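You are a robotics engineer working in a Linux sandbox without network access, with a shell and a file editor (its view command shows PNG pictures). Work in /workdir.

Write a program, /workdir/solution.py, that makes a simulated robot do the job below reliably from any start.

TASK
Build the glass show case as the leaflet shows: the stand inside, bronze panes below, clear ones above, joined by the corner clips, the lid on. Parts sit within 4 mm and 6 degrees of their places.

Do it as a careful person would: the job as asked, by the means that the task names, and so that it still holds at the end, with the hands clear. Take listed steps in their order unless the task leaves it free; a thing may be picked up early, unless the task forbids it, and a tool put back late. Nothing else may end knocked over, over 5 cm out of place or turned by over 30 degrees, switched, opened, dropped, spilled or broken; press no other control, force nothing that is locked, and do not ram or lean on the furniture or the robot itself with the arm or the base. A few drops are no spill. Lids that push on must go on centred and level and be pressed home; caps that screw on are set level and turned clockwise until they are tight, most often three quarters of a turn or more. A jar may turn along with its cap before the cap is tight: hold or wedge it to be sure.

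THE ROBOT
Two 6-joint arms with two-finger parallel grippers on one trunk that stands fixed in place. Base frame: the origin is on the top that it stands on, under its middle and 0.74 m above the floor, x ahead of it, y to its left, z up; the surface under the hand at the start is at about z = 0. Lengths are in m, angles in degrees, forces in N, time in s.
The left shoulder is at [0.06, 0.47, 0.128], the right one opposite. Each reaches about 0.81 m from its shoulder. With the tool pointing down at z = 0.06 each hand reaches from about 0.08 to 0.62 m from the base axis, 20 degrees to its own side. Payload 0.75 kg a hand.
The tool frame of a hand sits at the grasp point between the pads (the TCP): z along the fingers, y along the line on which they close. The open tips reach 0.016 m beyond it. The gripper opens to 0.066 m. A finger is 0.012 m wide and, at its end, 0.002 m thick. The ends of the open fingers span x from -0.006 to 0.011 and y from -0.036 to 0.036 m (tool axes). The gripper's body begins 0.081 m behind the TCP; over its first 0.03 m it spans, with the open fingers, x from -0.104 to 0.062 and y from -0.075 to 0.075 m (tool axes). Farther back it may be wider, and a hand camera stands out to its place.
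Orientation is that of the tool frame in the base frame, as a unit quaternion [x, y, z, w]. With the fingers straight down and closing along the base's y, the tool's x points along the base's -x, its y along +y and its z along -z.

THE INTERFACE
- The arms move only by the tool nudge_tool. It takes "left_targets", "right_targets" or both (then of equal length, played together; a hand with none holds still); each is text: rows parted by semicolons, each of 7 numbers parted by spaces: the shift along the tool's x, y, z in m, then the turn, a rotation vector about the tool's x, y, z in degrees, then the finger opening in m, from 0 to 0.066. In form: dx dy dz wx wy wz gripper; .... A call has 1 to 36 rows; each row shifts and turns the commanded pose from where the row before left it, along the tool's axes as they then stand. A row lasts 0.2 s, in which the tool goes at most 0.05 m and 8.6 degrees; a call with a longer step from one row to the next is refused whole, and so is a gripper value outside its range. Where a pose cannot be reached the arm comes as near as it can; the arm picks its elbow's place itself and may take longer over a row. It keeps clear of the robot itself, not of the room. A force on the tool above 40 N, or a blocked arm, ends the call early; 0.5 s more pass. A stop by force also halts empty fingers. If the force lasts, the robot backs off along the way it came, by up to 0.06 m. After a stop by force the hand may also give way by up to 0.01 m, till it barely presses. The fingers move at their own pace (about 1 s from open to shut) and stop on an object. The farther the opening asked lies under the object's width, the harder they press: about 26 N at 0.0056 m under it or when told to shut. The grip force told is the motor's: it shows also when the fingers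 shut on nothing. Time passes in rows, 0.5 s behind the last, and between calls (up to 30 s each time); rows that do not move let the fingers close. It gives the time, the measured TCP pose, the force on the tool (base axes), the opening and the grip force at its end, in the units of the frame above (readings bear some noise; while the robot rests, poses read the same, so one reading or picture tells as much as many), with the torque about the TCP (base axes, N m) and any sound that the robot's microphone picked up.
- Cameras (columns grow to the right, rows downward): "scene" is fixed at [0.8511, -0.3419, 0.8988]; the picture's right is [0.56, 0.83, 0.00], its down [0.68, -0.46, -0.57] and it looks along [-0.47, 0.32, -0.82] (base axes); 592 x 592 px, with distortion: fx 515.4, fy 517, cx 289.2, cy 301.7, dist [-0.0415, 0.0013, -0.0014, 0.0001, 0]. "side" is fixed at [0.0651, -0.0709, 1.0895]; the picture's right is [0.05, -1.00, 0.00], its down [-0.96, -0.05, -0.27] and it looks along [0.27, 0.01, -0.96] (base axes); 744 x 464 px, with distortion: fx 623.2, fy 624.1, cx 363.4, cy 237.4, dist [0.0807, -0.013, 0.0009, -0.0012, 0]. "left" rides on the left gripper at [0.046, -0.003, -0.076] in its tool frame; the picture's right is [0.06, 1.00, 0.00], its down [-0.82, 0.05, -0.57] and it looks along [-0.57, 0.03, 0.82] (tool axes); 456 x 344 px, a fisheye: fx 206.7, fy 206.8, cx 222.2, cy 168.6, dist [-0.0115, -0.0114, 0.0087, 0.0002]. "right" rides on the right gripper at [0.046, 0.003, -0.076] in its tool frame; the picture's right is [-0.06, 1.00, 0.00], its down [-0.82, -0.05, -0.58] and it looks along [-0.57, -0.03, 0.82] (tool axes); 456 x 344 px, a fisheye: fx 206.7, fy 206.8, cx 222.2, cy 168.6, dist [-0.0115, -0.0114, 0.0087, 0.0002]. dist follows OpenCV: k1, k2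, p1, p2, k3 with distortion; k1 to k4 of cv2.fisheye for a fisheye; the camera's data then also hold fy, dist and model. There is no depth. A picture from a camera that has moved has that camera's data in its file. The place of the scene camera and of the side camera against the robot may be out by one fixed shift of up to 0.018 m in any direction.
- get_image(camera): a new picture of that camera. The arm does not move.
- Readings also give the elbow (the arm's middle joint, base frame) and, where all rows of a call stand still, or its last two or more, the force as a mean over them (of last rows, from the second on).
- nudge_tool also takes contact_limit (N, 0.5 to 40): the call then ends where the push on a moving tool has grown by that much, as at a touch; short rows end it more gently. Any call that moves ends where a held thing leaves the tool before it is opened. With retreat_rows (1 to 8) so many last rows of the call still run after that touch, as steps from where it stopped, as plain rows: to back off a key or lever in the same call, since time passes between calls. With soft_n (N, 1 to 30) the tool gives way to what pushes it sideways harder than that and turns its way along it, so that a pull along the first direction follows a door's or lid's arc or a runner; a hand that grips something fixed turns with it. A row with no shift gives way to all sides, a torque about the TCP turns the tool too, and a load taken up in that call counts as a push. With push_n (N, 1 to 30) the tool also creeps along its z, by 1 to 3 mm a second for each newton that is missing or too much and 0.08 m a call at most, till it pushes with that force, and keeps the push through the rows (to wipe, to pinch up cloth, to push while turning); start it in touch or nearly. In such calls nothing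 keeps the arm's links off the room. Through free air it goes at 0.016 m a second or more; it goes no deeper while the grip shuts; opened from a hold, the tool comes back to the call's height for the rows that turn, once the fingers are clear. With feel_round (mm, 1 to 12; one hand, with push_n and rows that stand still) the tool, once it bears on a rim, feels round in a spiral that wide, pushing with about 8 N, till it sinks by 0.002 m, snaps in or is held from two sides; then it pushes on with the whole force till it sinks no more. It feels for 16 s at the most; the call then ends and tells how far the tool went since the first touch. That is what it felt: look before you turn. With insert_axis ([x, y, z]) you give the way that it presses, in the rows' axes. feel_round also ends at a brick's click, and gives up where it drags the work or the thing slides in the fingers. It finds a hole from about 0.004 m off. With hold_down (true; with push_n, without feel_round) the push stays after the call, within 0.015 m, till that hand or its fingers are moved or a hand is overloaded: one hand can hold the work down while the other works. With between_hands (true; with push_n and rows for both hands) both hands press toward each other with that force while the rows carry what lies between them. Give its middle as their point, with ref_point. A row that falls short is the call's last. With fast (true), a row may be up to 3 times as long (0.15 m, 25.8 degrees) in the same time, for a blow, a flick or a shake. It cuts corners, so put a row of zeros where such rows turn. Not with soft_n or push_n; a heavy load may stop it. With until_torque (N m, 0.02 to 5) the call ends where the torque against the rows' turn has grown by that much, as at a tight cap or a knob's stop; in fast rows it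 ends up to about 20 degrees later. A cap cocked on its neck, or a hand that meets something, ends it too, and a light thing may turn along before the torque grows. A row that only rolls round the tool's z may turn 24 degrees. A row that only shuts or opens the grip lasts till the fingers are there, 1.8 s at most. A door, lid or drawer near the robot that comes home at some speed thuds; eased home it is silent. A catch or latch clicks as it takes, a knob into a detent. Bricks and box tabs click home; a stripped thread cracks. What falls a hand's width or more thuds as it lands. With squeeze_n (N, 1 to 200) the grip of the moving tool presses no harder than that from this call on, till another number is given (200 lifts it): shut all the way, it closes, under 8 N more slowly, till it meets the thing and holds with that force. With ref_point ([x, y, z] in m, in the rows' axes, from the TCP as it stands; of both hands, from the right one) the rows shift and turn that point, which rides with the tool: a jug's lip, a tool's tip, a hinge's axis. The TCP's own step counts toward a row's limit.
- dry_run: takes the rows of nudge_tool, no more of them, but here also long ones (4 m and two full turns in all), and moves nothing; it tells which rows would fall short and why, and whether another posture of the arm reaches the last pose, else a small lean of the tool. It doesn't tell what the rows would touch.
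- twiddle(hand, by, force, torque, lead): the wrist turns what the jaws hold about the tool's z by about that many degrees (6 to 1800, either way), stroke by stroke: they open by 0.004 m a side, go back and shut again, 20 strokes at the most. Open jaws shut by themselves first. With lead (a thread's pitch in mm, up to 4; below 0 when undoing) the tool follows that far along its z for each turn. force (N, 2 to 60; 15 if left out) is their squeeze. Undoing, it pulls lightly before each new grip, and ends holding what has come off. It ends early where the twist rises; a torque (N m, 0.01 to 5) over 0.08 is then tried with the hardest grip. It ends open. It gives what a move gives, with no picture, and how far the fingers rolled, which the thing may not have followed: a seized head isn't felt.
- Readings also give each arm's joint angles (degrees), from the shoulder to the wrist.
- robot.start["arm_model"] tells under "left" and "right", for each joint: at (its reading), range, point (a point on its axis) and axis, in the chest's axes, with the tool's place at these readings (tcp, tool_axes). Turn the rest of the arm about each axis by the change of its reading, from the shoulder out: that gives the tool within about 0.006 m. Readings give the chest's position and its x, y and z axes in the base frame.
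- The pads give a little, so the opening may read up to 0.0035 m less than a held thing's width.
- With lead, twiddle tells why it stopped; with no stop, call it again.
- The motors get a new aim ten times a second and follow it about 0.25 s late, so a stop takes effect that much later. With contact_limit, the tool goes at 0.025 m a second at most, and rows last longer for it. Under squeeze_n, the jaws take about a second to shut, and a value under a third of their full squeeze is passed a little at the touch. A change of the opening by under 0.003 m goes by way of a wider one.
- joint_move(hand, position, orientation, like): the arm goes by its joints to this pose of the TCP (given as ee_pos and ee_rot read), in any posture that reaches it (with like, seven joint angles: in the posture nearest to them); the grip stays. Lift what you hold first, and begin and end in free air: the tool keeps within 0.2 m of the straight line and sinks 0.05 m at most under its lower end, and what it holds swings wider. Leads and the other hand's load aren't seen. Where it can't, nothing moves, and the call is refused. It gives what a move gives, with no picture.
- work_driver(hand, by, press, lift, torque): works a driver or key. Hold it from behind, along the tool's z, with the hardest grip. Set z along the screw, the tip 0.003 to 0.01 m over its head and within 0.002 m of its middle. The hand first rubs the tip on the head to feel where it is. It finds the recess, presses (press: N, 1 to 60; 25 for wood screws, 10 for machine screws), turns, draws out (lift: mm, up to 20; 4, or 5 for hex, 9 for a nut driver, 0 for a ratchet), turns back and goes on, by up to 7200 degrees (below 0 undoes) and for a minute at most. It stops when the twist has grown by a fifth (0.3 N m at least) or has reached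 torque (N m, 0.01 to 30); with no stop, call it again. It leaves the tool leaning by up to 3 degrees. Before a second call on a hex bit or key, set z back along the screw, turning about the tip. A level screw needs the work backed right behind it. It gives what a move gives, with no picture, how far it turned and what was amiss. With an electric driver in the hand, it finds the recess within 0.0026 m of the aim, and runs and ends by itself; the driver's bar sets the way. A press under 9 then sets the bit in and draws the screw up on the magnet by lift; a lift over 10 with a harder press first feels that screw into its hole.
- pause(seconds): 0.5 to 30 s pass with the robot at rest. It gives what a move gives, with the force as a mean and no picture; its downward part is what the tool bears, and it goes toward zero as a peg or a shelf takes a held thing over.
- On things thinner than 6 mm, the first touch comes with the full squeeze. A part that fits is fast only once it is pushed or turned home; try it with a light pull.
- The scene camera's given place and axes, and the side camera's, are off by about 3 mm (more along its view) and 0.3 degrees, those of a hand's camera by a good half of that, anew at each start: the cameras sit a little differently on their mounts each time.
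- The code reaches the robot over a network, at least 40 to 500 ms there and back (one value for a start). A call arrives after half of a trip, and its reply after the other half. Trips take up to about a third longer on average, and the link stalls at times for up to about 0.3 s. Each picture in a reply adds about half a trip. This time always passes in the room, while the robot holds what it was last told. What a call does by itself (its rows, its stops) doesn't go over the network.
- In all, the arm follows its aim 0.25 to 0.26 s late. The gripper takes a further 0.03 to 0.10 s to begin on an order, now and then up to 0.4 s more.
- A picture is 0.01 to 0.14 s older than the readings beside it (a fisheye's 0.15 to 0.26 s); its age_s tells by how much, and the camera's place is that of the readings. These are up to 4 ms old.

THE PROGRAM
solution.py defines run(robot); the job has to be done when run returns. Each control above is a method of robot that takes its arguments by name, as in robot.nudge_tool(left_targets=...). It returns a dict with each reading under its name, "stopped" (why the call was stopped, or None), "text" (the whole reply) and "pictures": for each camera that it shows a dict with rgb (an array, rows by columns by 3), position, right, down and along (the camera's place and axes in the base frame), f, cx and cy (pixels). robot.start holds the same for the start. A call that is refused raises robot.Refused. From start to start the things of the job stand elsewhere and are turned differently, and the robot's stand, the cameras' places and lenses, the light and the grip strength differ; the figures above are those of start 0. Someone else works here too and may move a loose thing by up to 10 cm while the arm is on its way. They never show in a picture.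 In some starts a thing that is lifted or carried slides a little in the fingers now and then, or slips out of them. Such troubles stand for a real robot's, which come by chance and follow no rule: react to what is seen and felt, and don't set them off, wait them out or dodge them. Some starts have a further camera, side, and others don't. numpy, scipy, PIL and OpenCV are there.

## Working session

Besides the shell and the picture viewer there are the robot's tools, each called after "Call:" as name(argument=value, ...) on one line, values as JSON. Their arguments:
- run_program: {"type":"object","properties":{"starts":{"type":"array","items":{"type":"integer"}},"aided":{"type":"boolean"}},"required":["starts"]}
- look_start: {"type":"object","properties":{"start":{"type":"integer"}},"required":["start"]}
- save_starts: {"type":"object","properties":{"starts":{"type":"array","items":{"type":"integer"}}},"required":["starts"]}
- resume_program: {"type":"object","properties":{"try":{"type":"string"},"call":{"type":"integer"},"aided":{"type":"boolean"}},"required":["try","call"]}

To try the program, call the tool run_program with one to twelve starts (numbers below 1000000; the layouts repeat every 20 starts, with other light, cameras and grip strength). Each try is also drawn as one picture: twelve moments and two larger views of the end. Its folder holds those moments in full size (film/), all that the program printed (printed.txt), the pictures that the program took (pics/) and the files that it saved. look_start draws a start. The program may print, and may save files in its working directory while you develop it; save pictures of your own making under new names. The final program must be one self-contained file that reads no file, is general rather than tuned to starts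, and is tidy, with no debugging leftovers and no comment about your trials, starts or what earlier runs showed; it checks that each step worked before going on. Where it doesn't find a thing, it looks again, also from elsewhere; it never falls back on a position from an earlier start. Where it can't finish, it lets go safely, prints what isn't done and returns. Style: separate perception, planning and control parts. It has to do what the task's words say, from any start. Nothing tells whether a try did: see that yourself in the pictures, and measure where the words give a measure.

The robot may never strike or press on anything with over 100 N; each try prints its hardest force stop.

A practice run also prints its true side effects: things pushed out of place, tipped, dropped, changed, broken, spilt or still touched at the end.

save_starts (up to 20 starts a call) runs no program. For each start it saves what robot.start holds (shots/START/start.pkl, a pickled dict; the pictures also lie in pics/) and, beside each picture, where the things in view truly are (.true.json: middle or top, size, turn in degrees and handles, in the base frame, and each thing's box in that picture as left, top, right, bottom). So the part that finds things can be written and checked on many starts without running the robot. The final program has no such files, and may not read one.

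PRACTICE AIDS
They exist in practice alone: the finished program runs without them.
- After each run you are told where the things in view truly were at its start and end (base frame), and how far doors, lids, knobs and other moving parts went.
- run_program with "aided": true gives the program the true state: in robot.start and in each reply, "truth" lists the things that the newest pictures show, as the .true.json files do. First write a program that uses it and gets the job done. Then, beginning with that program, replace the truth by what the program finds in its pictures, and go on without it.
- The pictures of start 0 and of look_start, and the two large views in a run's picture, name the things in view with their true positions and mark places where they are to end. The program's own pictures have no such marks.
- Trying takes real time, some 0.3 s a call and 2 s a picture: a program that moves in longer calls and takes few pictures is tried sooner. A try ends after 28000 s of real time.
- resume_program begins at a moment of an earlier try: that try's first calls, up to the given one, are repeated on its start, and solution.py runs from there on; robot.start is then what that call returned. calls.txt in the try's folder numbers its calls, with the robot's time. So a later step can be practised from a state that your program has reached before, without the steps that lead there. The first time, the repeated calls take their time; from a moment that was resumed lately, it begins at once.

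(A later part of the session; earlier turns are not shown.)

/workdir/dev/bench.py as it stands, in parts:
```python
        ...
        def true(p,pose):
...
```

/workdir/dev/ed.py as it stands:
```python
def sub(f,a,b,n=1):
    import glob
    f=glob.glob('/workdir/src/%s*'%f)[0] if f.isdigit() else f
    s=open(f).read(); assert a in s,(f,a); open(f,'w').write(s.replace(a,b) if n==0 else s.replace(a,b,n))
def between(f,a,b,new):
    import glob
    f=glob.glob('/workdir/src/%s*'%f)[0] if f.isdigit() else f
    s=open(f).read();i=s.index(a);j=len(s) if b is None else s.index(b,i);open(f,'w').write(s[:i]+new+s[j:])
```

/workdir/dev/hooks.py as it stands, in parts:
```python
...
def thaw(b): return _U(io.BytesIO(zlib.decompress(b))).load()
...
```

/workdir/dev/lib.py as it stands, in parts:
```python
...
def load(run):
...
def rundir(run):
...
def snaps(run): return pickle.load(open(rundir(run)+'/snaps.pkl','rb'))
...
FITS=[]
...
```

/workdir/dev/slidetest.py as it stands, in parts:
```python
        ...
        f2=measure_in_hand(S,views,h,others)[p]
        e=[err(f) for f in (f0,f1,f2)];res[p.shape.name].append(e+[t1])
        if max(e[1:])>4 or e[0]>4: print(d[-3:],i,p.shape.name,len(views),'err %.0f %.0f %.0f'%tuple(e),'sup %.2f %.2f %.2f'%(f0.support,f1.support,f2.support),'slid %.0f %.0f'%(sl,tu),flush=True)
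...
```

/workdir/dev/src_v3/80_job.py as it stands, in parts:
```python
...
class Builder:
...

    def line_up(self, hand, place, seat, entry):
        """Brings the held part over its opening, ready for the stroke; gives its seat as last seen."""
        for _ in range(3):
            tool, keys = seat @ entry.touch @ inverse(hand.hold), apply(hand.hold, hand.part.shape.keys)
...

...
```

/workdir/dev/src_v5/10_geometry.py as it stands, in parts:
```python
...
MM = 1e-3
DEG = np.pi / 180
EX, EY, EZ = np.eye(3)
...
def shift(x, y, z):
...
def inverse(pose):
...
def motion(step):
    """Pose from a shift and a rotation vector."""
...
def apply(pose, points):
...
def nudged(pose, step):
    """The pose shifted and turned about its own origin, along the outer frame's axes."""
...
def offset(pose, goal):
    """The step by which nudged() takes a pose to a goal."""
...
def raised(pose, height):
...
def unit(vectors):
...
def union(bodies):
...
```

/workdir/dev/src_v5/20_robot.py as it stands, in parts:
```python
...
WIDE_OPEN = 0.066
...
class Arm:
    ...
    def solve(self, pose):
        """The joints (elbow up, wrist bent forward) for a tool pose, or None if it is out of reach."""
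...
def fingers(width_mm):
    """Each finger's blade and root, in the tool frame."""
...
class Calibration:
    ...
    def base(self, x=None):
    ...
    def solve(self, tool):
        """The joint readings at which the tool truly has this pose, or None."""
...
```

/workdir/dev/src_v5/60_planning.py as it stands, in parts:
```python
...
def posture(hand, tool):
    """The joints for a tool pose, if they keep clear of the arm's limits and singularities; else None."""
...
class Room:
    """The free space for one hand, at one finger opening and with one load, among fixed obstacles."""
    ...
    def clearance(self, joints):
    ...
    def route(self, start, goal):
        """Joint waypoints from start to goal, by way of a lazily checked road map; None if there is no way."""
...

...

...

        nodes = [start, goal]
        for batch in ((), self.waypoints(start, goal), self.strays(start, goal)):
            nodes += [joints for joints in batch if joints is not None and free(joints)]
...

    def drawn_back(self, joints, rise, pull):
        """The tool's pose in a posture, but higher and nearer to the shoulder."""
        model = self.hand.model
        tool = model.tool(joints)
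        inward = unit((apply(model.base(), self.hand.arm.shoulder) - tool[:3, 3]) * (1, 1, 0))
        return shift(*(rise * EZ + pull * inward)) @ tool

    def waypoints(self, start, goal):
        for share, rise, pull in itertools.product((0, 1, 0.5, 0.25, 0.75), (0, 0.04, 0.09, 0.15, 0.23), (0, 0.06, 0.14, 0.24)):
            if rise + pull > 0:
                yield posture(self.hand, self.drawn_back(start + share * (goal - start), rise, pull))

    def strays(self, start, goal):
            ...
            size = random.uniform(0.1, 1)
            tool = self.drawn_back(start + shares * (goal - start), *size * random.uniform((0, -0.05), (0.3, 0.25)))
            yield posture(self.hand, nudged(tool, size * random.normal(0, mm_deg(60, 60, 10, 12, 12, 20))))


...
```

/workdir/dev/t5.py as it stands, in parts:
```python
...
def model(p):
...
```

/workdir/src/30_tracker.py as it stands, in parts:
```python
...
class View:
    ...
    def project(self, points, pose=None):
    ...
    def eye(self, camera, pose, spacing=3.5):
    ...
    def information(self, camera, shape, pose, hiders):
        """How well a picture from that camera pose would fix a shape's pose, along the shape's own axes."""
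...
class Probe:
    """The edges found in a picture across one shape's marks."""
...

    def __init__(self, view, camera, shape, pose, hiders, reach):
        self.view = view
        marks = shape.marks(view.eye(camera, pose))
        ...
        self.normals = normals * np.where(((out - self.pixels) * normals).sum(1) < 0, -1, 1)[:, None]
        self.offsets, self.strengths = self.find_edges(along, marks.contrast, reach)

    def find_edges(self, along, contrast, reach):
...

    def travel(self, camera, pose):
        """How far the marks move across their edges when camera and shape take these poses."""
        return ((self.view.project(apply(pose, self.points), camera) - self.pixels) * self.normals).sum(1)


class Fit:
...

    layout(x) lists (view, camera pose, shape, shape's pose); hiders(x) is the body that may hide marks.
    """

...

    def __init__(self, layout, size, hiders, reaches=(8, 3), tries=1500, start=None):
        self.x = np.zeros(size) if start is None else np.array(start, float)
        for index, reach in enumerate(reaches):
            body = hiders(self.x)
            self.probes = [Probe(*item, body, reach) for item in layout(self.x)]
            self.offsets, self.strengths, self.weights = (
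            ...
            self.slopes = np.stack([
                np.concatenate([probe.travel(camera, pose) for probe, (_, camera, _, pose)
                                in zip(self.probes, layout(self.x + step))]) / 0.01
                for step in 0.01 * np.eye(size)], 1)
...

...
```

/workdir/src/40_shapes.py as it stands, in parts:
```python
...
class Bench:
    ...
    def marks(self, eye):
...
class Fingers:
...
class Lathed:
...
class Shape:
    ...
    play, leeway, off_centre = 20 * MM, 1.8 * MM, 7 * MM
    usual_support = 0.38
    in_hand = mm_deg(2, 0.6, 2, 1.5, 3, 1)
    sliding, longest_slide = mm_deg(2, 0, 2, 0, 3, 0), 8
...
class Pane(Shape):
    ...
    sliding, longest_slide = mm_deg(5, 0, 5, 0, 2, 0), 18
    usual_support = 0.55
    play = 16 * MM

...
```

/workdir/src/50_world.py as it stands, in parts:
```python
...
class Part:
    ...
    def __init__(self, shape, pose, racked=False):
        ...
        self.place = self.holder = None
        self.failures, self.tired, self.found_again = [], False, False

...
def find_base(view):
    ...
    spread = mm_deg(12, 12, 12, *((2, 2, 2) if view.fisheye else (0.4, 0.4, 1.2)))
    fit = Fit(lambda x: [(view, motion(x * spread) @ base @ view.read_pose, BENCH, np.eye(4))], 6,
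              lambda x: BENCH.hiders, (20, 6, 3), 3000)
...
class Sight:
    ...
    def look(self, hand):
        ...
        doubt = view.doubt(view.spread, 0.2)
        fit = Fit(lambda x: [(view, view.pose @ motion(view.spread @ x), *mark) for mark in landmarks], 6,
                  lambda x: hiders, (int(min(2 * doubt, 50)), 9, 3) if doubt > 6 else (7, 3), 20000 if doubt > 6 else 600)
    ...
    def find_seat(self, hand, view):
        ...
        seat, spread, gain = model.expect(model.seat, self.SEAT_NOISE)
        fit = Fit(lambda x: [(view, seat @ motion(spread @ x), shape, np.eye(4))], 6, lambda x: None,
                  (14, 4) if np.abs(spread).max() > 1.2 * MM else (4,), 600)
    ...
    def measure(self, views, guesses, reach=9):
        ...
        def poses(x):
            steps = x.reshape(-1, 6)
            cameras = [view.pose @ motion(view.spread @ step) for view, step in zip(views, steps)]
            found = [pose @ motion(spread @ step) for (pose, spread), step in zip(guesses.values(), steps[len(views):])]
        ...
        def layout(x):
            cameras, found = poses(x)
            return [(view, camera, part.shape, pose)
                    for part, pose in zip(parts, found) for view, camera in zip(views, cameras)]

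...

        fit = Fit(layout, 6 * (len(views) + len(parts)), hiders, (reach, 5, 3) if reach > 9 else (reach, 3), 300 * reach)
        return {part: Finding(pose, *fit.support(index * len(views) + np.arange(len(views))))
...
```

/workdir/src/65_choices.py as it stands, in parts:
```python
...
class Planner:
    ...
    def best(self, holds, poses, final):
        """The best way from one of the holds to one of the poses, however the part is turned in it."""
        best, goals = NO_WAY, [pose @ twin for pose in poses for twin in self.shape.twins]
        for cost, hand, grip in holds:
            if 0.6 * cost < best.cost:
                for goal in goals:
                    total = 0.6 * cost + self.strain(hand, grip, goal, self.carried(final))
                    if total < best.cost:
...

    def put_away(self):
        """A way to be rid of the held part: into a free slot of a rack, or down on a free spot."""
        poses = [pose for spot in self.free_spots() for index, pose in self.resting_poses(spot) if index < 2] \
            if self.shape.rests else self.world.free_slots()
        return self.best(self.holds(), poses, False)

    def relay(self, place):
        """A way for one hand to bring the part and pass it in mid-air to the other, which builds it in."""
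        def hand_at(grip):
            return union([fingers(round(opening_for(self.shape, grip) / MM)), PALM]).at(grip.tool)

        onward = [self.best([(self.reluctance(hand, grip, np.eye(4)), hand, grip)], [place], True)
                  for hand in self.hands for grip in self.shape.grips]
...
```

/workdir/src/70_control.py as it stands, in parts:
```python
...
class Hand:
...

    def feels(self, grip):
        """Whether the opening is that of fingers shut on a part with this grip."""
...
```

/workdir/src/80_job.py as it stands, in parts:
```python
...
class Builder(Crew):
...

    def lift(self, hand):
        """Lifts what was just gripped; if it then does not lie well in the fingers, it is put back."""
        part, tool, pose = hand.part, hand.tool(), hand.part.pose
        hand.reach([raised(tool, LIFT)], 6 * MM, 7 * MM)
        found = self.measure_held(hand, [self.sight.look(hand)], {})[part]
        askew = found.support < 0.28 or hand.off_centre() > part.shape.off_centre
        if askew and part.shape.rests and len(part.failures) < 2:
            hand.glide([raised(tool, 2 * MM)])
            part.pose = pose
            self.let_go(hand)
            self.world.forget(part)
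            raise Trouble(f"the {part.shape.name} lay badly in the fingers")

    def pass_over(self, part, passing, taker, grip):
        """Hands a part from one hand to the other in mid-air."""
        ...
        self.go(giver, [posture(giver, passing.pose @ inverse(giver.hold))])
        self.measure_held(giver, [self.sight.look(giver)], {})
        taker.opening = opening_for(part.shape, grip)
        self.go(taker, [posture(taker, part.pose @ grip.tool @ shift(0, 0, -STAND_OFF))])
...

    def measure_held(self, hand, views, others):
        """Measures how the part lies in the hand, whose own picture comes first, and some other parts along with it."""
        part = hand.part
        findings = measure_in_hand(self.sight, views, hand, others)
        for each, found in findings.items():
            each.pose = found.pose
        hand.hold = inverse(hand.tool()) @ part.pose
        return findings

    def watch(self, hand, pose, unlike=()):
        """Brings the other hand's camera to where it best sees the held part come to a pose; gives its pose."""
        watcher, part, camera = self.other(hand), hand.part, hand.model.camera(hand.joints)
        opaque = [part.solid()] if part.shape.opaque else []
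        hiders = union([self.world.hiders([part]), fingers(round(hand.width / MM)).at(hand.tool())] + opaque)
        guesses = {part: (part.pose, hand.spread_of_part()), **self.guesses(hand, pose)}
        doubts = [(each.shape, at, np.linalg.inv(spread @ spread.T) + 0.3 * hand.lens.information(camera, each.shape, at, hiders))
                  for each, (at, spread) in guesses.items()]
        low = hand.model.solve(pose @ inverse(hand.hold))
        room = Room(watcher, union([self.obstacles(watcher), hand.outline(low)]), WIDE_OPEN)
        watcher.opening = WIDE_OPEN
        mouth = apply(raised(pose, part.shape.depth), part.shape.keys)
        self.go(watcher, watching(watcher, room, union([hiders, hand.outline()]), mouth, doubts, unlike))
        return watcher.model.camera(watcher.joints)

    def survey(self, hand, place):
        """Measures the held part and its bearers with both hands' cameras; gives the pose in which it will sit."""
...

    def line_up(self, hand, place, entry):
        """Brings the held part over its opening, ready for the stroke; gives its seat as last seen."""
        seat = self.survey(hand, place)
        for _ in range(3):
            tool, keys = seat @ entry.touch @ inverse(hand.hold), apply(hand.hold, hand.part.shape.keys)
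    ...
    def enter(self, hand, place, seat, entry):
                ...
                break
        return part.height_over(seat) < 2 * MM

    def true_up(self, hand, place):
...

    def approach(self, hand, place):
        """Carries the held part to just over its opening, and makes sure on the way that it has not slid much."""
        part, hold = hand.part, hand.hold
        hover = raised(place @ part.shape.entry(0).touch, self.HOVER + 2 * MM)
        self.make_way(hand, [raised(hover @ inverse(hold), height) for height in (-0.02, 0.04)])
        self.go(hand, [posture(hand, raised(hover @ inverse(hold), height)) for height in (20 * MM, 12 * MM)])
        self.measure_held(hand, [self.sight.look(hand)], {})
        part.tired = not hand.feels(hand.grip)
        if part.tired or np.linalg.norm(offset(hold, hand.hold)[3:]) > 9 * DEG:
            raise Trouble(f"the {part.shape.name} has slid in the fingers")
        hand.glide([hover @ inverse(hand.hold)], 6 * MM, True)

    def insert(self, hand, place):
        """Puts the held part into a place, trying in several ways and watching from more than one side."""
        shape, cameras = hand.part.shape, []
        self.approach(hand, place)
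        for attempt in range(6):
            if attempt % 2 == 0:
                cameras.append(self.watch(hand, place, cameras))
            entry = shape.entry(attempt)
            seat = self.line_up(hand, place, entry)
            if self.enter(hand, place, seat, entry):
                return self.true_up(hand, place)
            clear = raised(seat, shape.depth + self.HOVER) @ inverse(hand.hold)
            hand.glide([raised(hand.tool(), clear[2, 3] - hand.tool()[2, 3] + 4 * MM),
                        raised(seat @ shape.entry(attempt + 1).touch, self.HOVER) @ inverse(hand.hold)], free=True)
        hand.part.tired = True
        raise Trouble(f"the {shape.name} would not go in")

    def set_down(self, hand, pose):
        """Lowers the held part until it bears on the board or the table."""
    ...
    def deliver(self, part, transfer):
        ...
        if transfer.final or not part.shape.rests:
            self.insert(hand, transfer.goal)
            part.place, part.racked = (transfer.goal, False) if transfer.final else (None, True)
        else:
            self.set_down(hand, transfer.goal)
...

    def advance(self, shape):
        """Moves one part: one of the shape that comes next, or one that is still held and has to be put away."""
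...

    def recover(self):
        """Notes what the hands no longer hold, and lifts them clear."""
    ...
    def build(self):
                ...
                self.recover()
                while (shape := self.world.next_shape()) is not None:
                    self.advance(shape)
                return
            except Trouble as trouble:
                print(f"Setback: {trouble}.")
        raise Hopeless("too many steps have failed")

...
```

View /workdir/v/a.png

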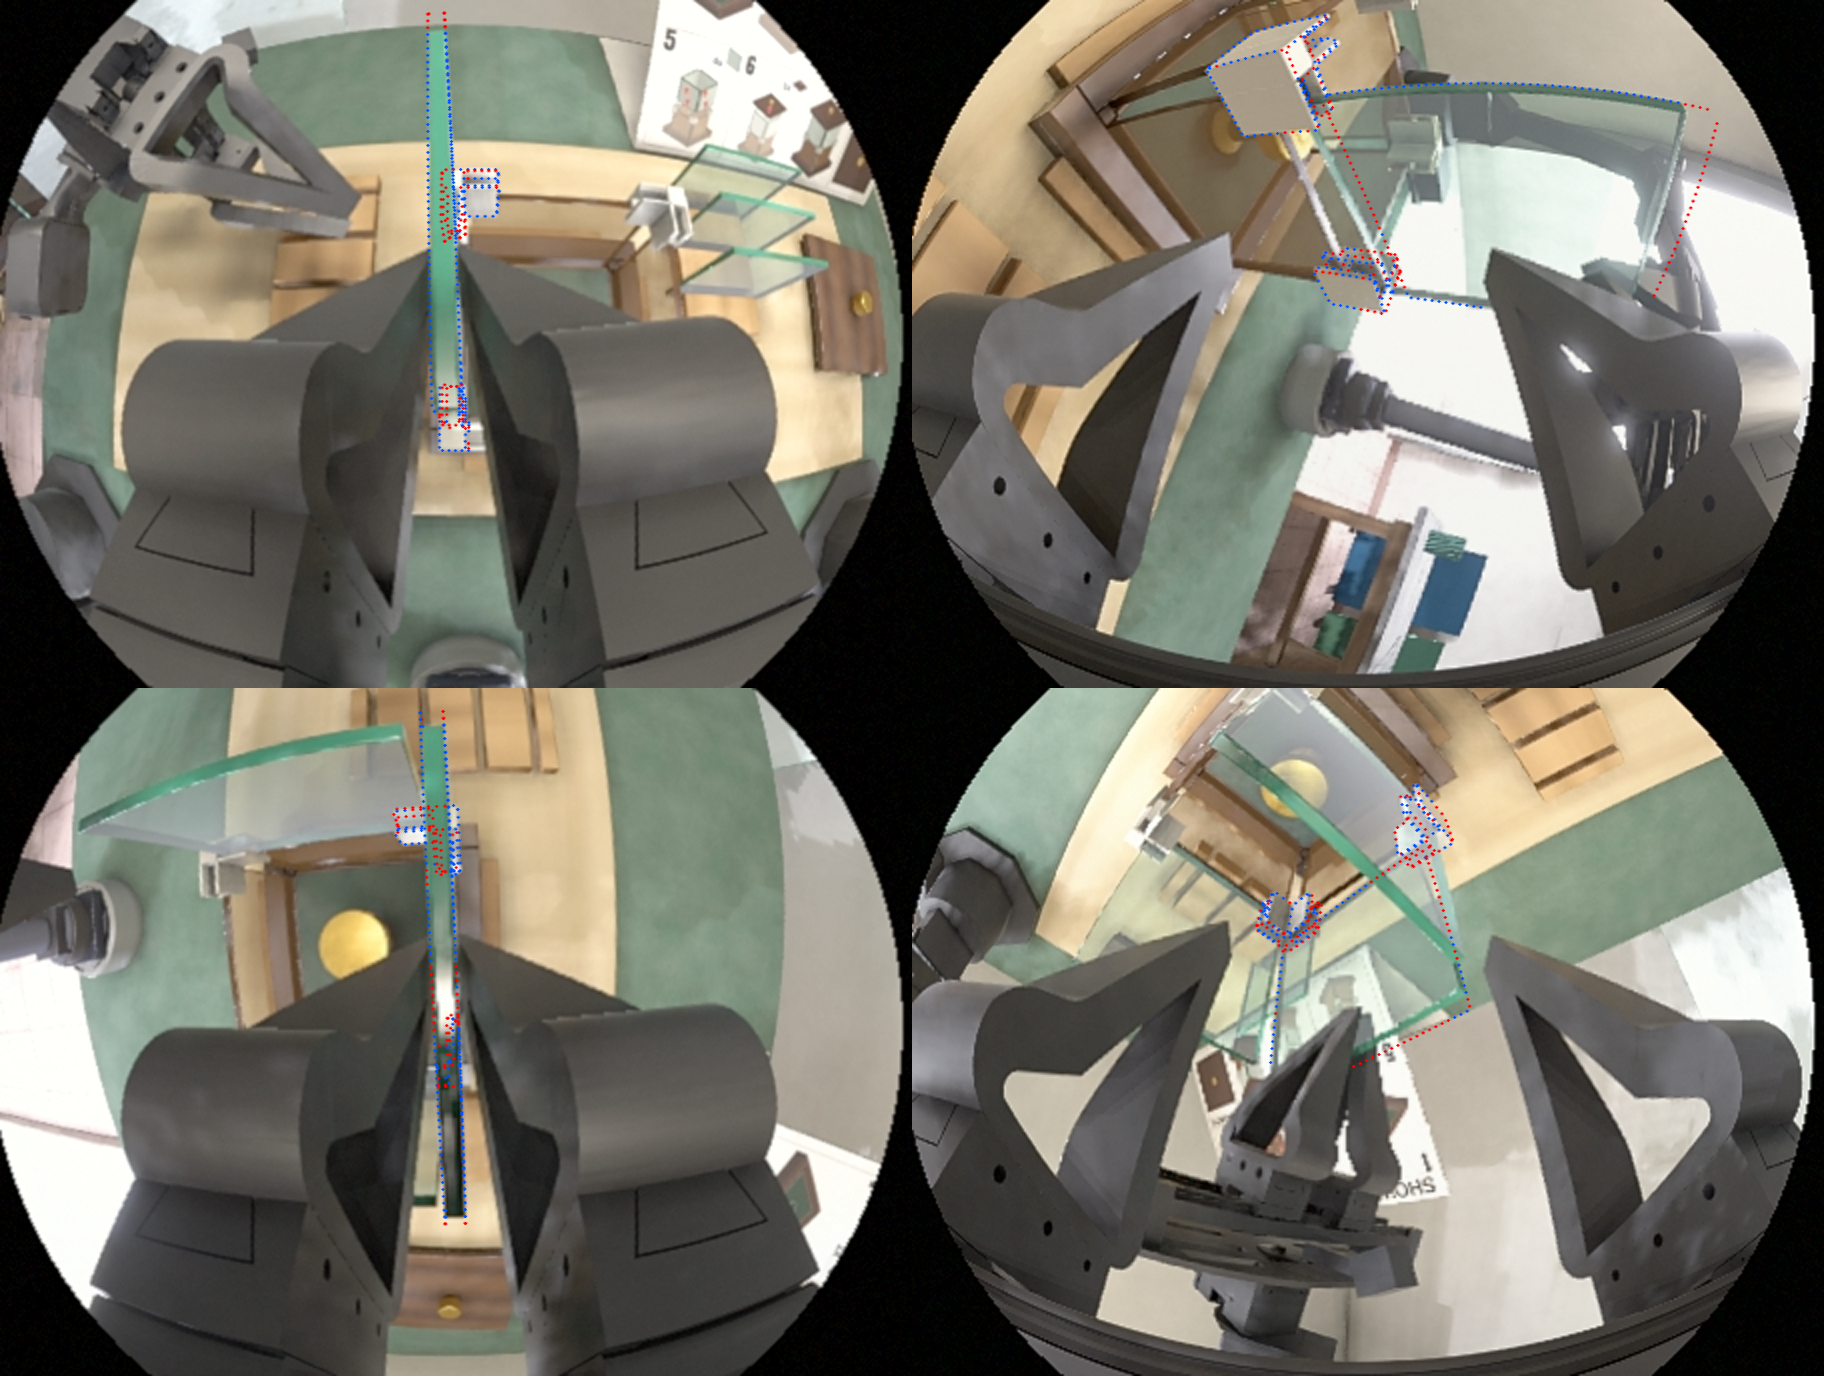

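```bash
cd /workdir; python3 - <<'E'
exec(open('dev/ed.py').read())
sub('30','''    def __init__(self, view, camera, shape, pose, hiders, reach):
        self.view = view''','''    def __init__(self, view, shape, camera, pose, swell, hiders, reach):
        self.view = view''')
sub('30','''        self.offsets, self.strengths = self.find_edges(along, marks.contrast, reach)''','''        self.pixels = self.pixels + swell * self.normals
        self.offsets, self.strengths = self.find_edges(along, marks.contrast, reach)''')
sub('30','''    def travel(self, camera, pose):
        """How far the marks move across their edges when camera and shape take these poses."""
        return ((self.view.project(apply(pose, self.points), camera) - self.pixels) * self.normals).sum(1)
''','''    def travel(self, camera, pose, swell):
        """How far the marks move across their edges when camera and shape take these poses."""
        return ((self.view.project(apply(pose, self.points), camera) - self.pixels) * self.normals).sum(1) + swell


Sighting = collections.namedtuple("Sighting", "view shape camera pose swell", defaults=(np.eye(4), 0))
''')
sub('30','''    layout(x) lists (view, camera pose, shape, shape's pose); hiders(x) is the body that may hide marks.''',
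'''    layout(x) lists sightings: a shape in a view, the poses of camera and shape, and by how many pixels blur swells
    the shape. hiders(x) is the body that may hide marks.''')
sub('30','''            self.probes = [Probe(*item, body, reach) for item in layout(self.x)]''','''            self.probes = [Probe(*sighting, body, reach) for sighting in layout(self.x)]''')
sub('30','''                np.concatenate([probe.travel(camera, pose) for probe, (_, camera, _, pose)
                                in zip(self.probes, layout(self.x + step))]) / 0.01''','''                np.concatenate([probe.travel(*sighting[2:]) for probe, sighting in zip(self.probes, layout(self.x + step))]) / 0.01''')
sub('30','''tries=1500, start=None):
        self.x = np.zeros(size) if start is None else np.array(start, float)''','''tries=1500):
        self.x = np.zeros(size)''')
sub('50','[(view, motion(x * spread) @ base @ view.read_pose, BENCH, np.eye(4))]','[Sighting(view, BENCH, motion(x * spread) @ base @ view.read_pose)]')
sub('50','[(view, view.pose @ motion(view.spread @ x), *mark) for mark in landmarks]','[Sighting(view, shape, view.pose @ motion(view.spread @ x), pose) for shape, pose in landmarks]')
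sub('50','[(view, seat @ motion(spread @ x), shape, np.eye(4))]','[Sighting(view, shape, seat @ motion(spread @ x))]')
sub('50','''            steps = x.reshape(-1, 6)
''','''            steps = x[len(views):].reshape(-1, 6)
''')
sub('50','''            return [(view, camera, part.shape, pose)
                    for part, pose in zip(parts, found) for view, camera in zip(views, cameras)]''','''            return [Sighting(view, part.shape, camera, pose, part.shape.swell * blur)
                    for part, pose in zip(parts, found) for view, camera, blur in zip(views, cameras, x)]''')
sub('50','Fit(layout, 6 * (len(views) + len(parts)), hiders','Fit(layout, 7 * len(views) + 6 * len(parts), hiders')
sub('40','''    usual_support = 0.38
''','''    usual_support, swell = 0.38, 0
''')
sub('40','''    usual_support = 0.55
''','''    usual_support, swell = 0.55, 0.8
''')
s=open('dev/slidetest.py').read()
s=s.replace("res[p.shape.name].append(e+[t1])","res[p.shape.name].append(e+[t1]+list(FITS[-1].x[:2]*p.shape.swell))")
open('dev/slidetest.py','w').write(s)
E
grep -n "start=" src/*.py; python3 - <<'E'
import json,glob
print([ (t['name'],t.get('size')) for t in json.load(open(glob.glob('/workdir/shots/3/pics/*scene.true.json')[0]))['things']][:6])
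E
(timeout 560 python3 dev/slidetest.py '019_start32[45]' 2 > /tmp/s1.txt 2>&1 &) ; timeout 560 python3 dev/slidetest.py '019_start33[34]' 2; sleep 5; cat /tmp/s1.txt
```

```text
[('display stand', [0.044, 0.044, 0.068]), ('case lid', [0.152, 0.152, 0.043]), ('bronze pane', [0.109, 0.005, 0.109]), ('clear pane', [0.109, 0.005, 0.109]), ('corner clip', [0.029, 0.029, 0.031]), ('bronze pane', [0.109, 0.005, 0.109])]
333 267 clip 2 err 1 1 4 sup 0.55 0.55 0.44 slid 5 20
333 442 clear pane 2 err 9 1 1 sup 0.50 0.66 0.66 slid 17 -0
334 306 clear pane 2 err 10 1 1 sup 0.51 0.71 0.71 slid 7 2
334 322 clear pane 2 err 14 1 1 sup 0.51 0.75 0.75 slid 4 -9
334 336 clear pane 2 err 5 5 5 sup 0.68 0.68 0.68 slid 5 -1
334 471 clear pane 2 err 7 2 2 sup 0.57 0.70 0.69 slid 4 4
334 556 clear pane 2 err 2 2 12 sup 0.70 0.70 0.58 slid 10 -7
stand 4 bad [0 0 0] median [1.33 1.33 1.19 0.31 0.   0.  ]
bronze pane 14 bad [0 0 0] median [ 0.9   0.9   1.15  0.21 -0.09  0.09]
clip 24 bad [0 0 1] median [1.18 1.18 1.   0.35 0.   0.  ]
clear pane 26 bad [5 1 2] median [1.8  1.32 1.34 0.41 0.6  0.09]
lid 5 bad [0 0 0] median [1.53 1.53 1.59 0.45 0.   0.  ]
324 118 bronze pane 2 err 1 1 4 sup 0.57 0.57 0.56 slid 7 -1
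324 273 clip 1 err 1 1 5 sup 0.55 0.55 0.54 slid 6 7
324 385 clear pane 2 err 3 3 18 sup 0.60 0.60 0.53 slid 16 5
325 133 bronze pane 2 err 1 1 12 sup 0.71 0.71 0.54 slid 18 -9
325 261 clip 1 err 1 1 6 sup 0.47 0.47 0.38 slid 3 -23
325 333 clear pane 2 err 27 1 1 sup 0.44 0.80 0.80 slid 4 -9
325 343 clear pane 2 err 26 1 1 sup 0.48 0.80 0.80 slid 5 -1
325 353 clear pane 2 err 25 2 3 sup 0.44 0.79 0.79 slid 1 1
325 369 clear pane 2 err 18 2 2 sup 0.41 0.75 0.75 slid 15 5
325 380 clear pane 2 err 19 2 2 sup 0.38 0.75 0.74 slid 3 0
325 390 clear pane 2 err 19 2 3 sup 0.29 0.66 0.63 slid 8 3
325 404 clear pane 2 err 12 1 1 sup 0.55 0.76 0.75 slid 9 4
325 416 clear pane 2 err 10 1 1 sup 0.54 0.72 0.72 slid 17 -9
325 426 clear pane 2 err 9 1 2 sup 0.51 0.70 0.70 slid 7 4
stand 7 bad [0 0 0] median [1.22 1.22 1.17 0.24 0.   0.  ]
bronze pane 15 bad [0 0 2] median [ 1.4   1.4   1.58  0.2   0.06 -0.08]
clip 21 bad [0 0 2] median [1.   1.   1.12 0.35 0.   0.  ]
clear pane 17 bad [9 0 1] median [8.53 1.39 1.46 0.53 0.81 0.61]
lid 2 bad [0 0 0] median [0.83 0.83 0.87 0.3  0.   0.  ]
```

```bash
cd /workdir; cat > dev/x7.py <<'E'
exec(open('dev/lib.py').read())
ROBOT=None
for tag,i,b in snaps('19:325'):
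    if tag=='insert' and i==432:
        B,hand,place=thaw(b);part=hand.part
        hover=raised(place@part.shape.entry(0).touch,B.HOVER+2*MM)
        print('now',np.degrees(hand.joints).round(),hand.tool()[:3,3]/MM, hand.tool()[:3,2])
        B.other(hand).joints=np.radians([-5,-35,125,0,80,0]);room=B.room(hand)
        for h in (.02,.012):
            j=posture(hand,raised(hover@inverse(hand.hold),h));print(None if j is None else np.degrees(j).round())
            if j is not None:
                print(room.clearance(hand.joints),room.clearance(j),hand.model.tool(j)[:3,3]/MM,hand.model.tool(j)[:3,2]);t=time.time();print(room.route(hand.joints,j),time.time()-t)
                for s in np.linspace(0,1,11):
                    q=hand.joints+s*(j-hand.joints);print(round(s,1),round(room.clearance(q)/MM),(hand.model.tool(q)[:3,3]/MM).round(),hand.arm.tool(q)[2,:3])
                break
    if tag=='pass_over' and i==433:
        B,part,passing,taker,grip=thaw(b);g=passing.giver;print('giver',g.side,np.degrees(g.joints).round(),passing.pose[:3,3]);j=posture(g,passing.pose@inverse(g.hold));print(j if j is None else np.degrees(j).round());room=B.room(g)
        if j is not None: print(room.clearance(g.joints),room.clearance(j))
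        break
E
python3 dev/x7.py
```

```text
now [ 84.  28.  62. -61.  87. -99.] [-24.11  64.59 270.27] [ 0.87 -0.   -0.5 ]
[ 11.  -9. 133.  68.  67.  58.]
0.0036428908557402714 0.028025956940461786 [   4.62 -199.11  166.69] [-0.    0.87 -0.5 ]
None 3.3272957801818848
0.0 4 [-24.  65. 270.] [ 0.87  0.11 -0.48]
0.1 -14 [  6.  22. 227.] [ 0.74 -0.09 -0.66]
0.2 -26 [ 20. -23. 190.] [ 0.54 -0.21 -0.82]
0.3 -29 [ 21. -65. 161.] [ 0.32 -0.21 -0.92]
0.4 -42 [  13. -100.  141.] [ 0.13 -0.11 -0.99]
0.5 -34 [  -0. -127.  129.] [ 0.04  0.07 -1.  ]
0.6 -15 [ -12. -146.  126.] [ 0.08  0.27 -0.96]
0.7 -29 [ -19. -159.  131.] [ 0.23  0.41 -0.88]
0.8 -18 [ -19. -169.  140.] [ 0.46  0.43 -0.77]
0.9 5 [ -11. -181.  153.] [ 0.69  0.32 -0.64]
1.0 28 [   5. -199.  167.] [ 0.86  0.07 -0.51]
giver right [ 84.  28.  62. -61.  87. -99.] [0.15 0.1  0.1 ]
[38. 33. 68. 64. 53. 91.]
0.004028813625954258 0.0430734654225005
```

```bash
cd /workdir; python3 - <<'E'
exec(open('dev/lib.py').read())
L=pickle.load(open(rundir('19:333')+'/log.pkl','rb'))
print(L[239][2]['text'][:900]);print(L[237][2]['left_joint angles'],L[239][1])
E
sed -n '/^236 FETCH/,/^262/p' runs/019_start333/trace.txt | grep -v "meas\|judged" | cut -c1-120
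```

```text
clock: 537.6
left_ee_pos: [0.1848, 0.3574, 0.0552]
left_ee_rot: [-0.131, 0.965, 0.046, 0.223]
left_force: [-0.1, 0.4, 3.7]
left_torque: [0.07, 0.08, 0.06]
left_width: 0.0269
left_finger_force: 0.0
left_joint angles: [73.7, -27.6, 0.0, 156.2, -31.7, 57.3, 107.9]
left_elbow: [0.0378, 0.5529, 0.4215]
left hand out of reach, approached as far as the arm can: row 7 (row 7: the arm would meet the robot's body; short by 0.005 m and 0.0 degrees)
right_ee_pos: [0.3104, -0.0866, 0.2021]
right_ee_rot: [0.657, -0.64, -0.269, -0.293]
right_force: [-1.8, -2.2, 1.1]
right_torque: [-0.01, 0.02, 0.05]
right_width: 0.0655
right_finger_force: 0.1
right_joint angles: [44.0, -0.7, 0.0, 108.2, 45.9, 45.3, -73.0]
right_elbow: [0.0998, -0.4329, 0.4288]
left joints allow a turn about the tool's z of: [280.0, -60.0]
chest position: [-0.0001, -0.0002, 0.1281]
chest axes: [[1.0, 0.0, 0.0], [0.0, 1.0, 0.0], [0.0, 0.
[75.4, -28.8, 0.0, 153.1, -31.4, 64.5, 110.0] {'left_targets': '-0.0009377 0.0011980 0.0010211 -0.1731876 0.2124601 0.0116479 0.0274000; 0.0026951 -0.0006164 0.0026495 1.1293980 1.1105189 1.3949066 0.0274000; 0.0026217 -0.0006502 0.0026940 1.1343501 1.1090814 1.3919375 0.0274000; 0.0026406 0.0009788 0.0070038 -0.9978600 -0.2256761 0.2421006 0.0274000; 0.0020056 -0.0000683 0.0044176 -0.0269897 -0.0579752 -0.0546467 0.0274000; 0.0019974 -0.0000703 0.0044138 -0.0267077 -0.0614441 -0.0549574 0.0274000; 0.0019889 -0.0000727 0.0044100 -0.0263201 -0.0650728 -0.0551843 0.0274000; 0.0019802 -0.0000756 0.0044060 -0.0258105 -0.0688613 -0.0553161 0.0274000; 0.0000000 0.0000000 0.0000000 0.0000000 0.0000000 0.0000000 0.0274000'}
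236 FETCH clip left from -46.9 406.1 31.4 rest 0 lean 31 t 1281
237    moved l 14 off 0.8 0.9 0.1 -0.1 -0.0 -0.1 
240 TROUBLE the left arm: out of reach
240 recover
241    moved l 12 off -0.2 0.8 -0.3 0.0 -0.2 0.1 contact
241 search
242    moved l 4 off -1.1 2.2 0.0 0.0 0.1 0.1 
244    moved l 11 off -0.6 0.4 -0.9 0.3 -0.0 -0.0 
246    moved l 9 off -1.0 1.7 -1.2 -0.1 0.1 0.2 
248    moved l 20 off -1.1 -0.7 -0.4 0.0 0.1 0.1 
249 FETCH clip left from 43.9 445.3 16.7 rest 0 lean 30 t 1360
250    moved l 22 off -1.0 0.7 -0.9 -0.1 0.1 0.0 
252    moved l 6 off -1.1 -0.2 -0.1 -0.1 0.2 -0.4 
254    moved l 5 off -0.2 -0.6 0.2 -0.1 -0.3 -0.2 
255    hold 0.4 0.2 0.1 -0.6 -1.9 0.0
255 DELIVER left to 61.0 -61.0 138.0 final cost 0.7 lean 30
255 insert
256    moved r 16 off 0.5 0.8 -2.5 -0.3 -0.0 -0.2 
257    moved l 21 off 0.4 0.2 -0.8 -0.1 -0.1 0.1 
258    hold -0.2 0.5 1.5 -0.9 -3.3 0.0
259    moved l 3 off -0.3 -0.1 0.3 0.2 -0.0 0.2 
260    moved r 14 off 0.8 0.2 -2.4 -0.4 -0.3 0.0 
260   watcher at -110.9 -91.0 63.7
```

```bash
cd /workdir; python3 - <<'E'
exec(open('dev/ed.py').read())
sub('40','usual_support, swell = 0.55, 0.8','usual_support, swell = 0.64, 0.8')
sub('70','''    def feels(self, grip):''','''    def right_way_up(self, goal):
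        """Describes the held part by that twin of it whose z points up at a goal; gives the goal for this twin."""
        twin = max(self.part.shape.twins, key=lambda each: round((goal @ each)[2, 2], 1))
        self.hold, self.grip = self.hold @ twin, self.grip._replace(tool=inverse(twin) @ self.grip.tool)
        self.carry()
        return goal @ twin

    def feels(self, grip):''')
between('80','    def lift(self, hand):','    def pass_over(','''    def lift(self, hand):
        """Lifts what was just gripped. A loose part that then does not lie well in the fingers is put back."""
        part, tool, pose = hand.part, hand.tool(), hand.part.pose
        hand.reach([raised(tool, LIFT)], 6 * MM, 7 * MM)
        if part.shape.rests:
            self.measure_held(hand, [self.sight.look(hand)], {})
            if (not part.recognised or hand.off_centre() > part.shape.off_centre) and len(part.failures) < 2:
                hand.glide([raised(tool, 2 * MM)])
                part.pose = pose
                self.let_go(hand)
                self.world.forget(part)
                raise Trouble(f"the {part.shape.name} lay badly in the fingers")

''')
sub('80','''        self.measure_held(giver, [self.sight.look(giver)], {})
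''','''        self.sight.look(giver)
''')
between('80','    def measure_held(','    def survey(','''    def measure_held(self, hand, views, others):
        """Measures how the part lies in the hand, whose own picture comes first, and some other parts along with it."""
        part = hand.part
        findings = measure_in_hand(self.sight, views, hand, others)
        for each, found in findings.items():
            each.pose = found.pose
        hand.hold, part.recognised = inverse(hand.tool()) @ part.pose, findings[part].support > 0.28

    def watch(self, hand, place, unlike):
        """Brings the other hand's camera to where it best sees the held part come to a place; gives its pose."""
        watcher, part, hover = self.other(hand), hand.part, raised(place, hand.part.shape.depth + self.HOVER)
        tool = hover @ inverse(hand.hold)
        opaque = [part.shape.solid.at(hover)] if part.shape.opaque else []
        hiders = union([self.world.hiders([part]), fingers(round(hand.width / MM)).at(tool)] + opaque)
        guesses, camera = {part: (hover, hand.spread_of_part()), **self.guesses(hand, place)}, tool @ hand.model.seat()
        doubts = [(each.shape, at, np.linalg.inv(spread @ spread.T) + 0.3 * hand.lens.information(camera, each.shape, at, hiders))
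                  for each, (at, spread) in guesses.items()]
        low, high = (hand.outline(hand.model.solve(pose @ inverse(hand.hold))) for pose in (place, hover))
        room = Room(watcher, union([self.obstacles(watcher), low]), WIDE_OPEN)
        watcher.opening = WIDE_OPEN
        mouth = apply(raised(place, part.shape.depth), part.shape.keys)
        self.go(watcher, watching(watcher, room, union([hiders, high]), mouth, doubts, unlike))
        return watcher.model.camera(watcher.joints)

''')
sub('80','''    def line_up(self, hand, place, entry):
        """Brings the held part over its opening, ready for the stroke; gives its seat as last seen."""
        seat = self.survey(hand, place)
''','''    def line_up(self, hand, place, seat, entry):
        """Brings the held part over its opening, ready for the stroke; gives its seat as last seen."""
''')
sub('80','''        return part.height_over(seat) < 2 * MM
''','''        return part.recognised and part.height_over(seat) < 2 * MM
''')
between('80','    def approach(','    def set_down(','''    def approach(self, hand, place):
        """Carries the held part to a little way over its opening."""
        hover = raised(place @ hand.part.shape.entry(0).touch, self.HOVER) @ inverse(hand.hold)
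        self.make_way(hand, [raised(hover, height) for height in (-0.02, 0.04)])
        self.go(hand, [posture(hand, raised(hover, height)) for height in (22 * MM, 14 * MM)])

    def insert(self, hand, place):
        """Puts the held part into a place, trying in several ways and watching from more than one side."""
        part, shape, planned, cameras = hand.part, hand.part.shape, hand.hold, []
        self.approach(hand, place)
        for attempt in range(6):
            if attempt % 2 == 0:
                cameras.append(self.watch(hand, place, cameras))
            seat, entry = self.survey(hand, place), shape.entry(attempt)
            part.tired = not hand.feels(hand.grip)
            if part.tired or np.linalg.norm(offset(planned, hand.hold)[3:]) > 10 * DEG:
                raise Trouble(f"the {shape.name} has slid in the fingers")
            seat = self.line_up(hand, place, seat, entry)
            if self.enter(hand, place, seat, entry):
                return self.true_up(hand, place)
            clear = raised(seat, shape.depth + self.HOVER) @ inverse(hand.hold)
            hand.glide([raised(hand.tool(), clear[2, 3] - hand.tool()[2, 3] + 4 * MM),
                        raised(seat @ shape.entry(attempt + 1).touch, self.HOVER) @ inverse(hand.hold)], free=True)
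        part.tired = True
        raise Trouble(f"the {shape.name} would not go in")

''')
sub('80','''            self.insert(hand, transfer.goal)
            part.place, part.racked = (transfer.goal, False) if transfer.final else (None, True)
''','''            place = hand.right_way_up(transfer.goal)
            self.insert(hand, place)
            part.place, part.racked = (place, False) if transfer.final else (None, True)
''')
sub('50','self.failures, self.tired, self.found_again = [], False, False','self.failures, self.tired, self.found_again, self.recognised = [], False, False, True')
between('80','    def advance(','    def recover(','''    def plan(self, shape):
        """The part to move next, and how: one of the shape that comes next, or one that is held and has to be put away."""
        held = [hand.part for hand in self.hands if hand.part is not None]
        if held and (held[0].tired or held[0].shape is not shape or self.world.lacking()):
            held[0].tired = False
            return held[0], Planner(self.world, self.hands, held[0]).put_away()
        return choose(self.world, self.hands, held or self.world.spare(shape))

    def advance(self, shape):
        """Moves one part."""
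        part, transfer = self.plan(shape)
        if transfer.hand is None:
            part.tired = part.holder is not None
            if part.holder is None:
                self.world.forget(part)
            raise Trouble(f"there is no way to move the {part.shape.name}")
        try:
            if part.holder is None:
                self.fetch(part, *(transfer.passing[:2] if transfer.passing else transfer[1:3]))
            if transfer.passing:
                self.pass_over(part, transfer.passing, transfer.hand, transfer.grip)
            self.deliver(part, transfer)
        except Trouble:
            part.failures.append(transfer)
            raise

''')
sub('80','''                while (shape := self.world.next_shape()) is not None:
                    self.advance(shape)
''','''                while (shape := self.world.next_shape()) is not None:
                    if self.world.lacking() and all(hand.part is None for hand in self.hands):
                        self.search()
                    else:
                        self.advance(shape)
''')
between('65','    def put_away(self):','    def relay(','''    def put_away(self):
        """A way to be rid of the held part: into a free slot of a rack, or down on a free spot."""
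        poses = [pose for spot in self.free_spots() for index, pose in self.resting_poses(spot) if index < 2] \\
            if self.shape.rests else self.world.free_slots()
        for _ in range(6):
            way = self.best(self.holds(), poses, False)
            if way.hand is None or self.has_route(way):
                return way
            self.barred.append(way)
        return NO_WAY

''')
sub('65','''        best, goals = NO_WAY, [pose @ twin for pose in poses for twin in self.shape.twins]
''','''        best, goals = NO_WAY, [pose @ twin for pose in poses for twin in self.shape.twins]
        if self.part.holder is not None:
            tried = [way.goal for way in self.barred + [way for way in self.part.failures if not way.final]]
            goals = [goal for goal in goals if not any(np.allclose(goal, other) for other in tried)]
''')
sub('60','''    def drawn_back(self, joints, rise, pull):
        """The tool's pose in a posture, but higher and nearer to the shoulder."""
        model = self.hand.model
        tool = model.tool(joints)
        inward = unit((apply(model.base(), self.hand.arm.shoulder) - tool[:3, 3]) * (1, 1, 0))
        return shift(*(rise * EZ + pull * inward)) @ tool

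    def waypoints(self, start, goal):
        for share, rise, pull in itertools.product((0, 1, 0.5, 0.25, 0.75), (0, 0.04, 0.09, 0.15, 0.23), (0, 0.06, 0.14, 0.24)):
            if rise + pull > 0:
                yield posture(self.hand, self.drawn_back(start + share * (goal - start), rise, pull))
''','''    def drawn_back(self, tool, rise, pull):
        """A tool pose, but higher and nearer to the shoulder."""
        inward = unit((apply(self.hand.model.base(), self.hand.arm.shoulder) - tool[:3, 3]) * (1, 1, 0))
        return shift(*(rise * EZ + pull * inward)) @ tool

    def waypoints(self, tools):
        for tool, rise, pull in itertools.product(tools, (0, 0.04, 0.09, 0.15, 0.23), (0, 0.06, 0.14, 0.24)):
            if rise + pull > 0:
                yield posture(self.hand, self.drawn_back(tool, rise, pull))
''')
sub('60','''        nodes = [start, goal]
        for batch in ((), self.waypoints(start, goal), self.strays(start, goal)):''','''        nodes, tools = [start, goal], [self.hand.model.tool(start + share * (goal - start)) for share in (0, 1, 0.5, 0.25, 0.75)]
        straight = [nudged(tools[0], share * offset(*tools[:2])) for share in (0.2, 0.4, 0.6, 0.8)]
        for batch in ((), self.waypoints(tools), self.waypoints(straight), self.strays(start, goal)):''')
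sub('60','''            tool = self.drawn_back(start + shares * (goal - start), *size''','''            tool = self.drawn_back(self.hand.model.tool(start + shares * (goal - start)), *size''')
E
python3 dev/x7.py | head -8; cat dev/plan.py
```

```text
now [ 84.  28.  62. -61.  87. -99.] [-24.11  64.59 270.27] [ 0.87 -0.   -0.5 ]
[ 11.  -9. 133.  68.  67.  58.]
0.0036428908557402714 0.028025956940461786 [   4.62 -199.11  166.69] [-0.    0.87 -0.5 ]
None 12.87082314491272
0.0 4 [-24.  65. 270.] [ 0.87  0.11 -0.48]
0.1 -14 [  6.  22. 227.] [ 0.74 -0.09 -0.66]
0.2 -26 [ 20. -23. 190.] [ 0.54 -0.21 -0.82]
0.3 -29 [ 21. -65. 161.] [ 0.32 -0.21 -0.92]
exec(open('dev/lib.py').read());exec(open('dev/truthparts.py').read())
class R: pass
ROBOT=None
Trouble.__init__=Exception.__init__
for n in map(int,sys.argv[1:]):
    if n>=20:
        B=thaw(open(f'dev/w{n}.bin','rb').read())
        for p in B.world.parts: p.holder=None;p.failures=[]
    else:
        r=R();r.start=start_of(n);B=Builder(r);T=truth_of(n);pl=[t for t in T if t['name']=='case plinth'][0]['centre']
        base=shift(-pl[0],-pl[1],0);B.world.base=base
        for h in B.hands: h.model.rough_base=base
        B.world.parts+=parts_from(T,base);B.world.unexplored=[]
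    for shape in BUILD_ORDER:
        while B.world.open_places(shape):
            t0=time.time()
            try: p,t=choose(B.world,B.hands,B.world.spare(shape))
            except Trouble as e: print(n,'NONE',shape.name);break
            tool=t.goal@t.grip.tool;h,g=(t.passing.giver,t.passing.grip) if t.passing else (t.hand,t.grip);pick=p.pose@g.tool
            a=h.model.solve(pick);b=t.hand.model.solve(tool)
            if t.passing or t.cost>3 or os.environ.get('ALL') or not t.final or (p.shape.rests and p.rest()):
              print(n,shape.name,t.hand.side,(p.pose[:2,3]/MM).round(),'rest',p.rest() if shape.rests else '-','->',(t.goal[:3,3]/MM).round(),t.final,'cost %.1f'%t.cost,'leans %.0f %.0f'%tuple(np.degrees(np.arccos([-pick[2,2],-tool[2,2]]))),(a/DEG).round()[2:],(b/DEG).round()[2:],'%.1fs'%(time.time()-t0),
                ('PASS',t.passing.pose[:3,3],t.passing.pose[:2,0],t.passing.grip.tool[:3,3],t.grip.tool[:3,3]) if t.passing else '')
            p.pose=t.goal;p.racked=False
            if t.final: p.place=t.goal
```

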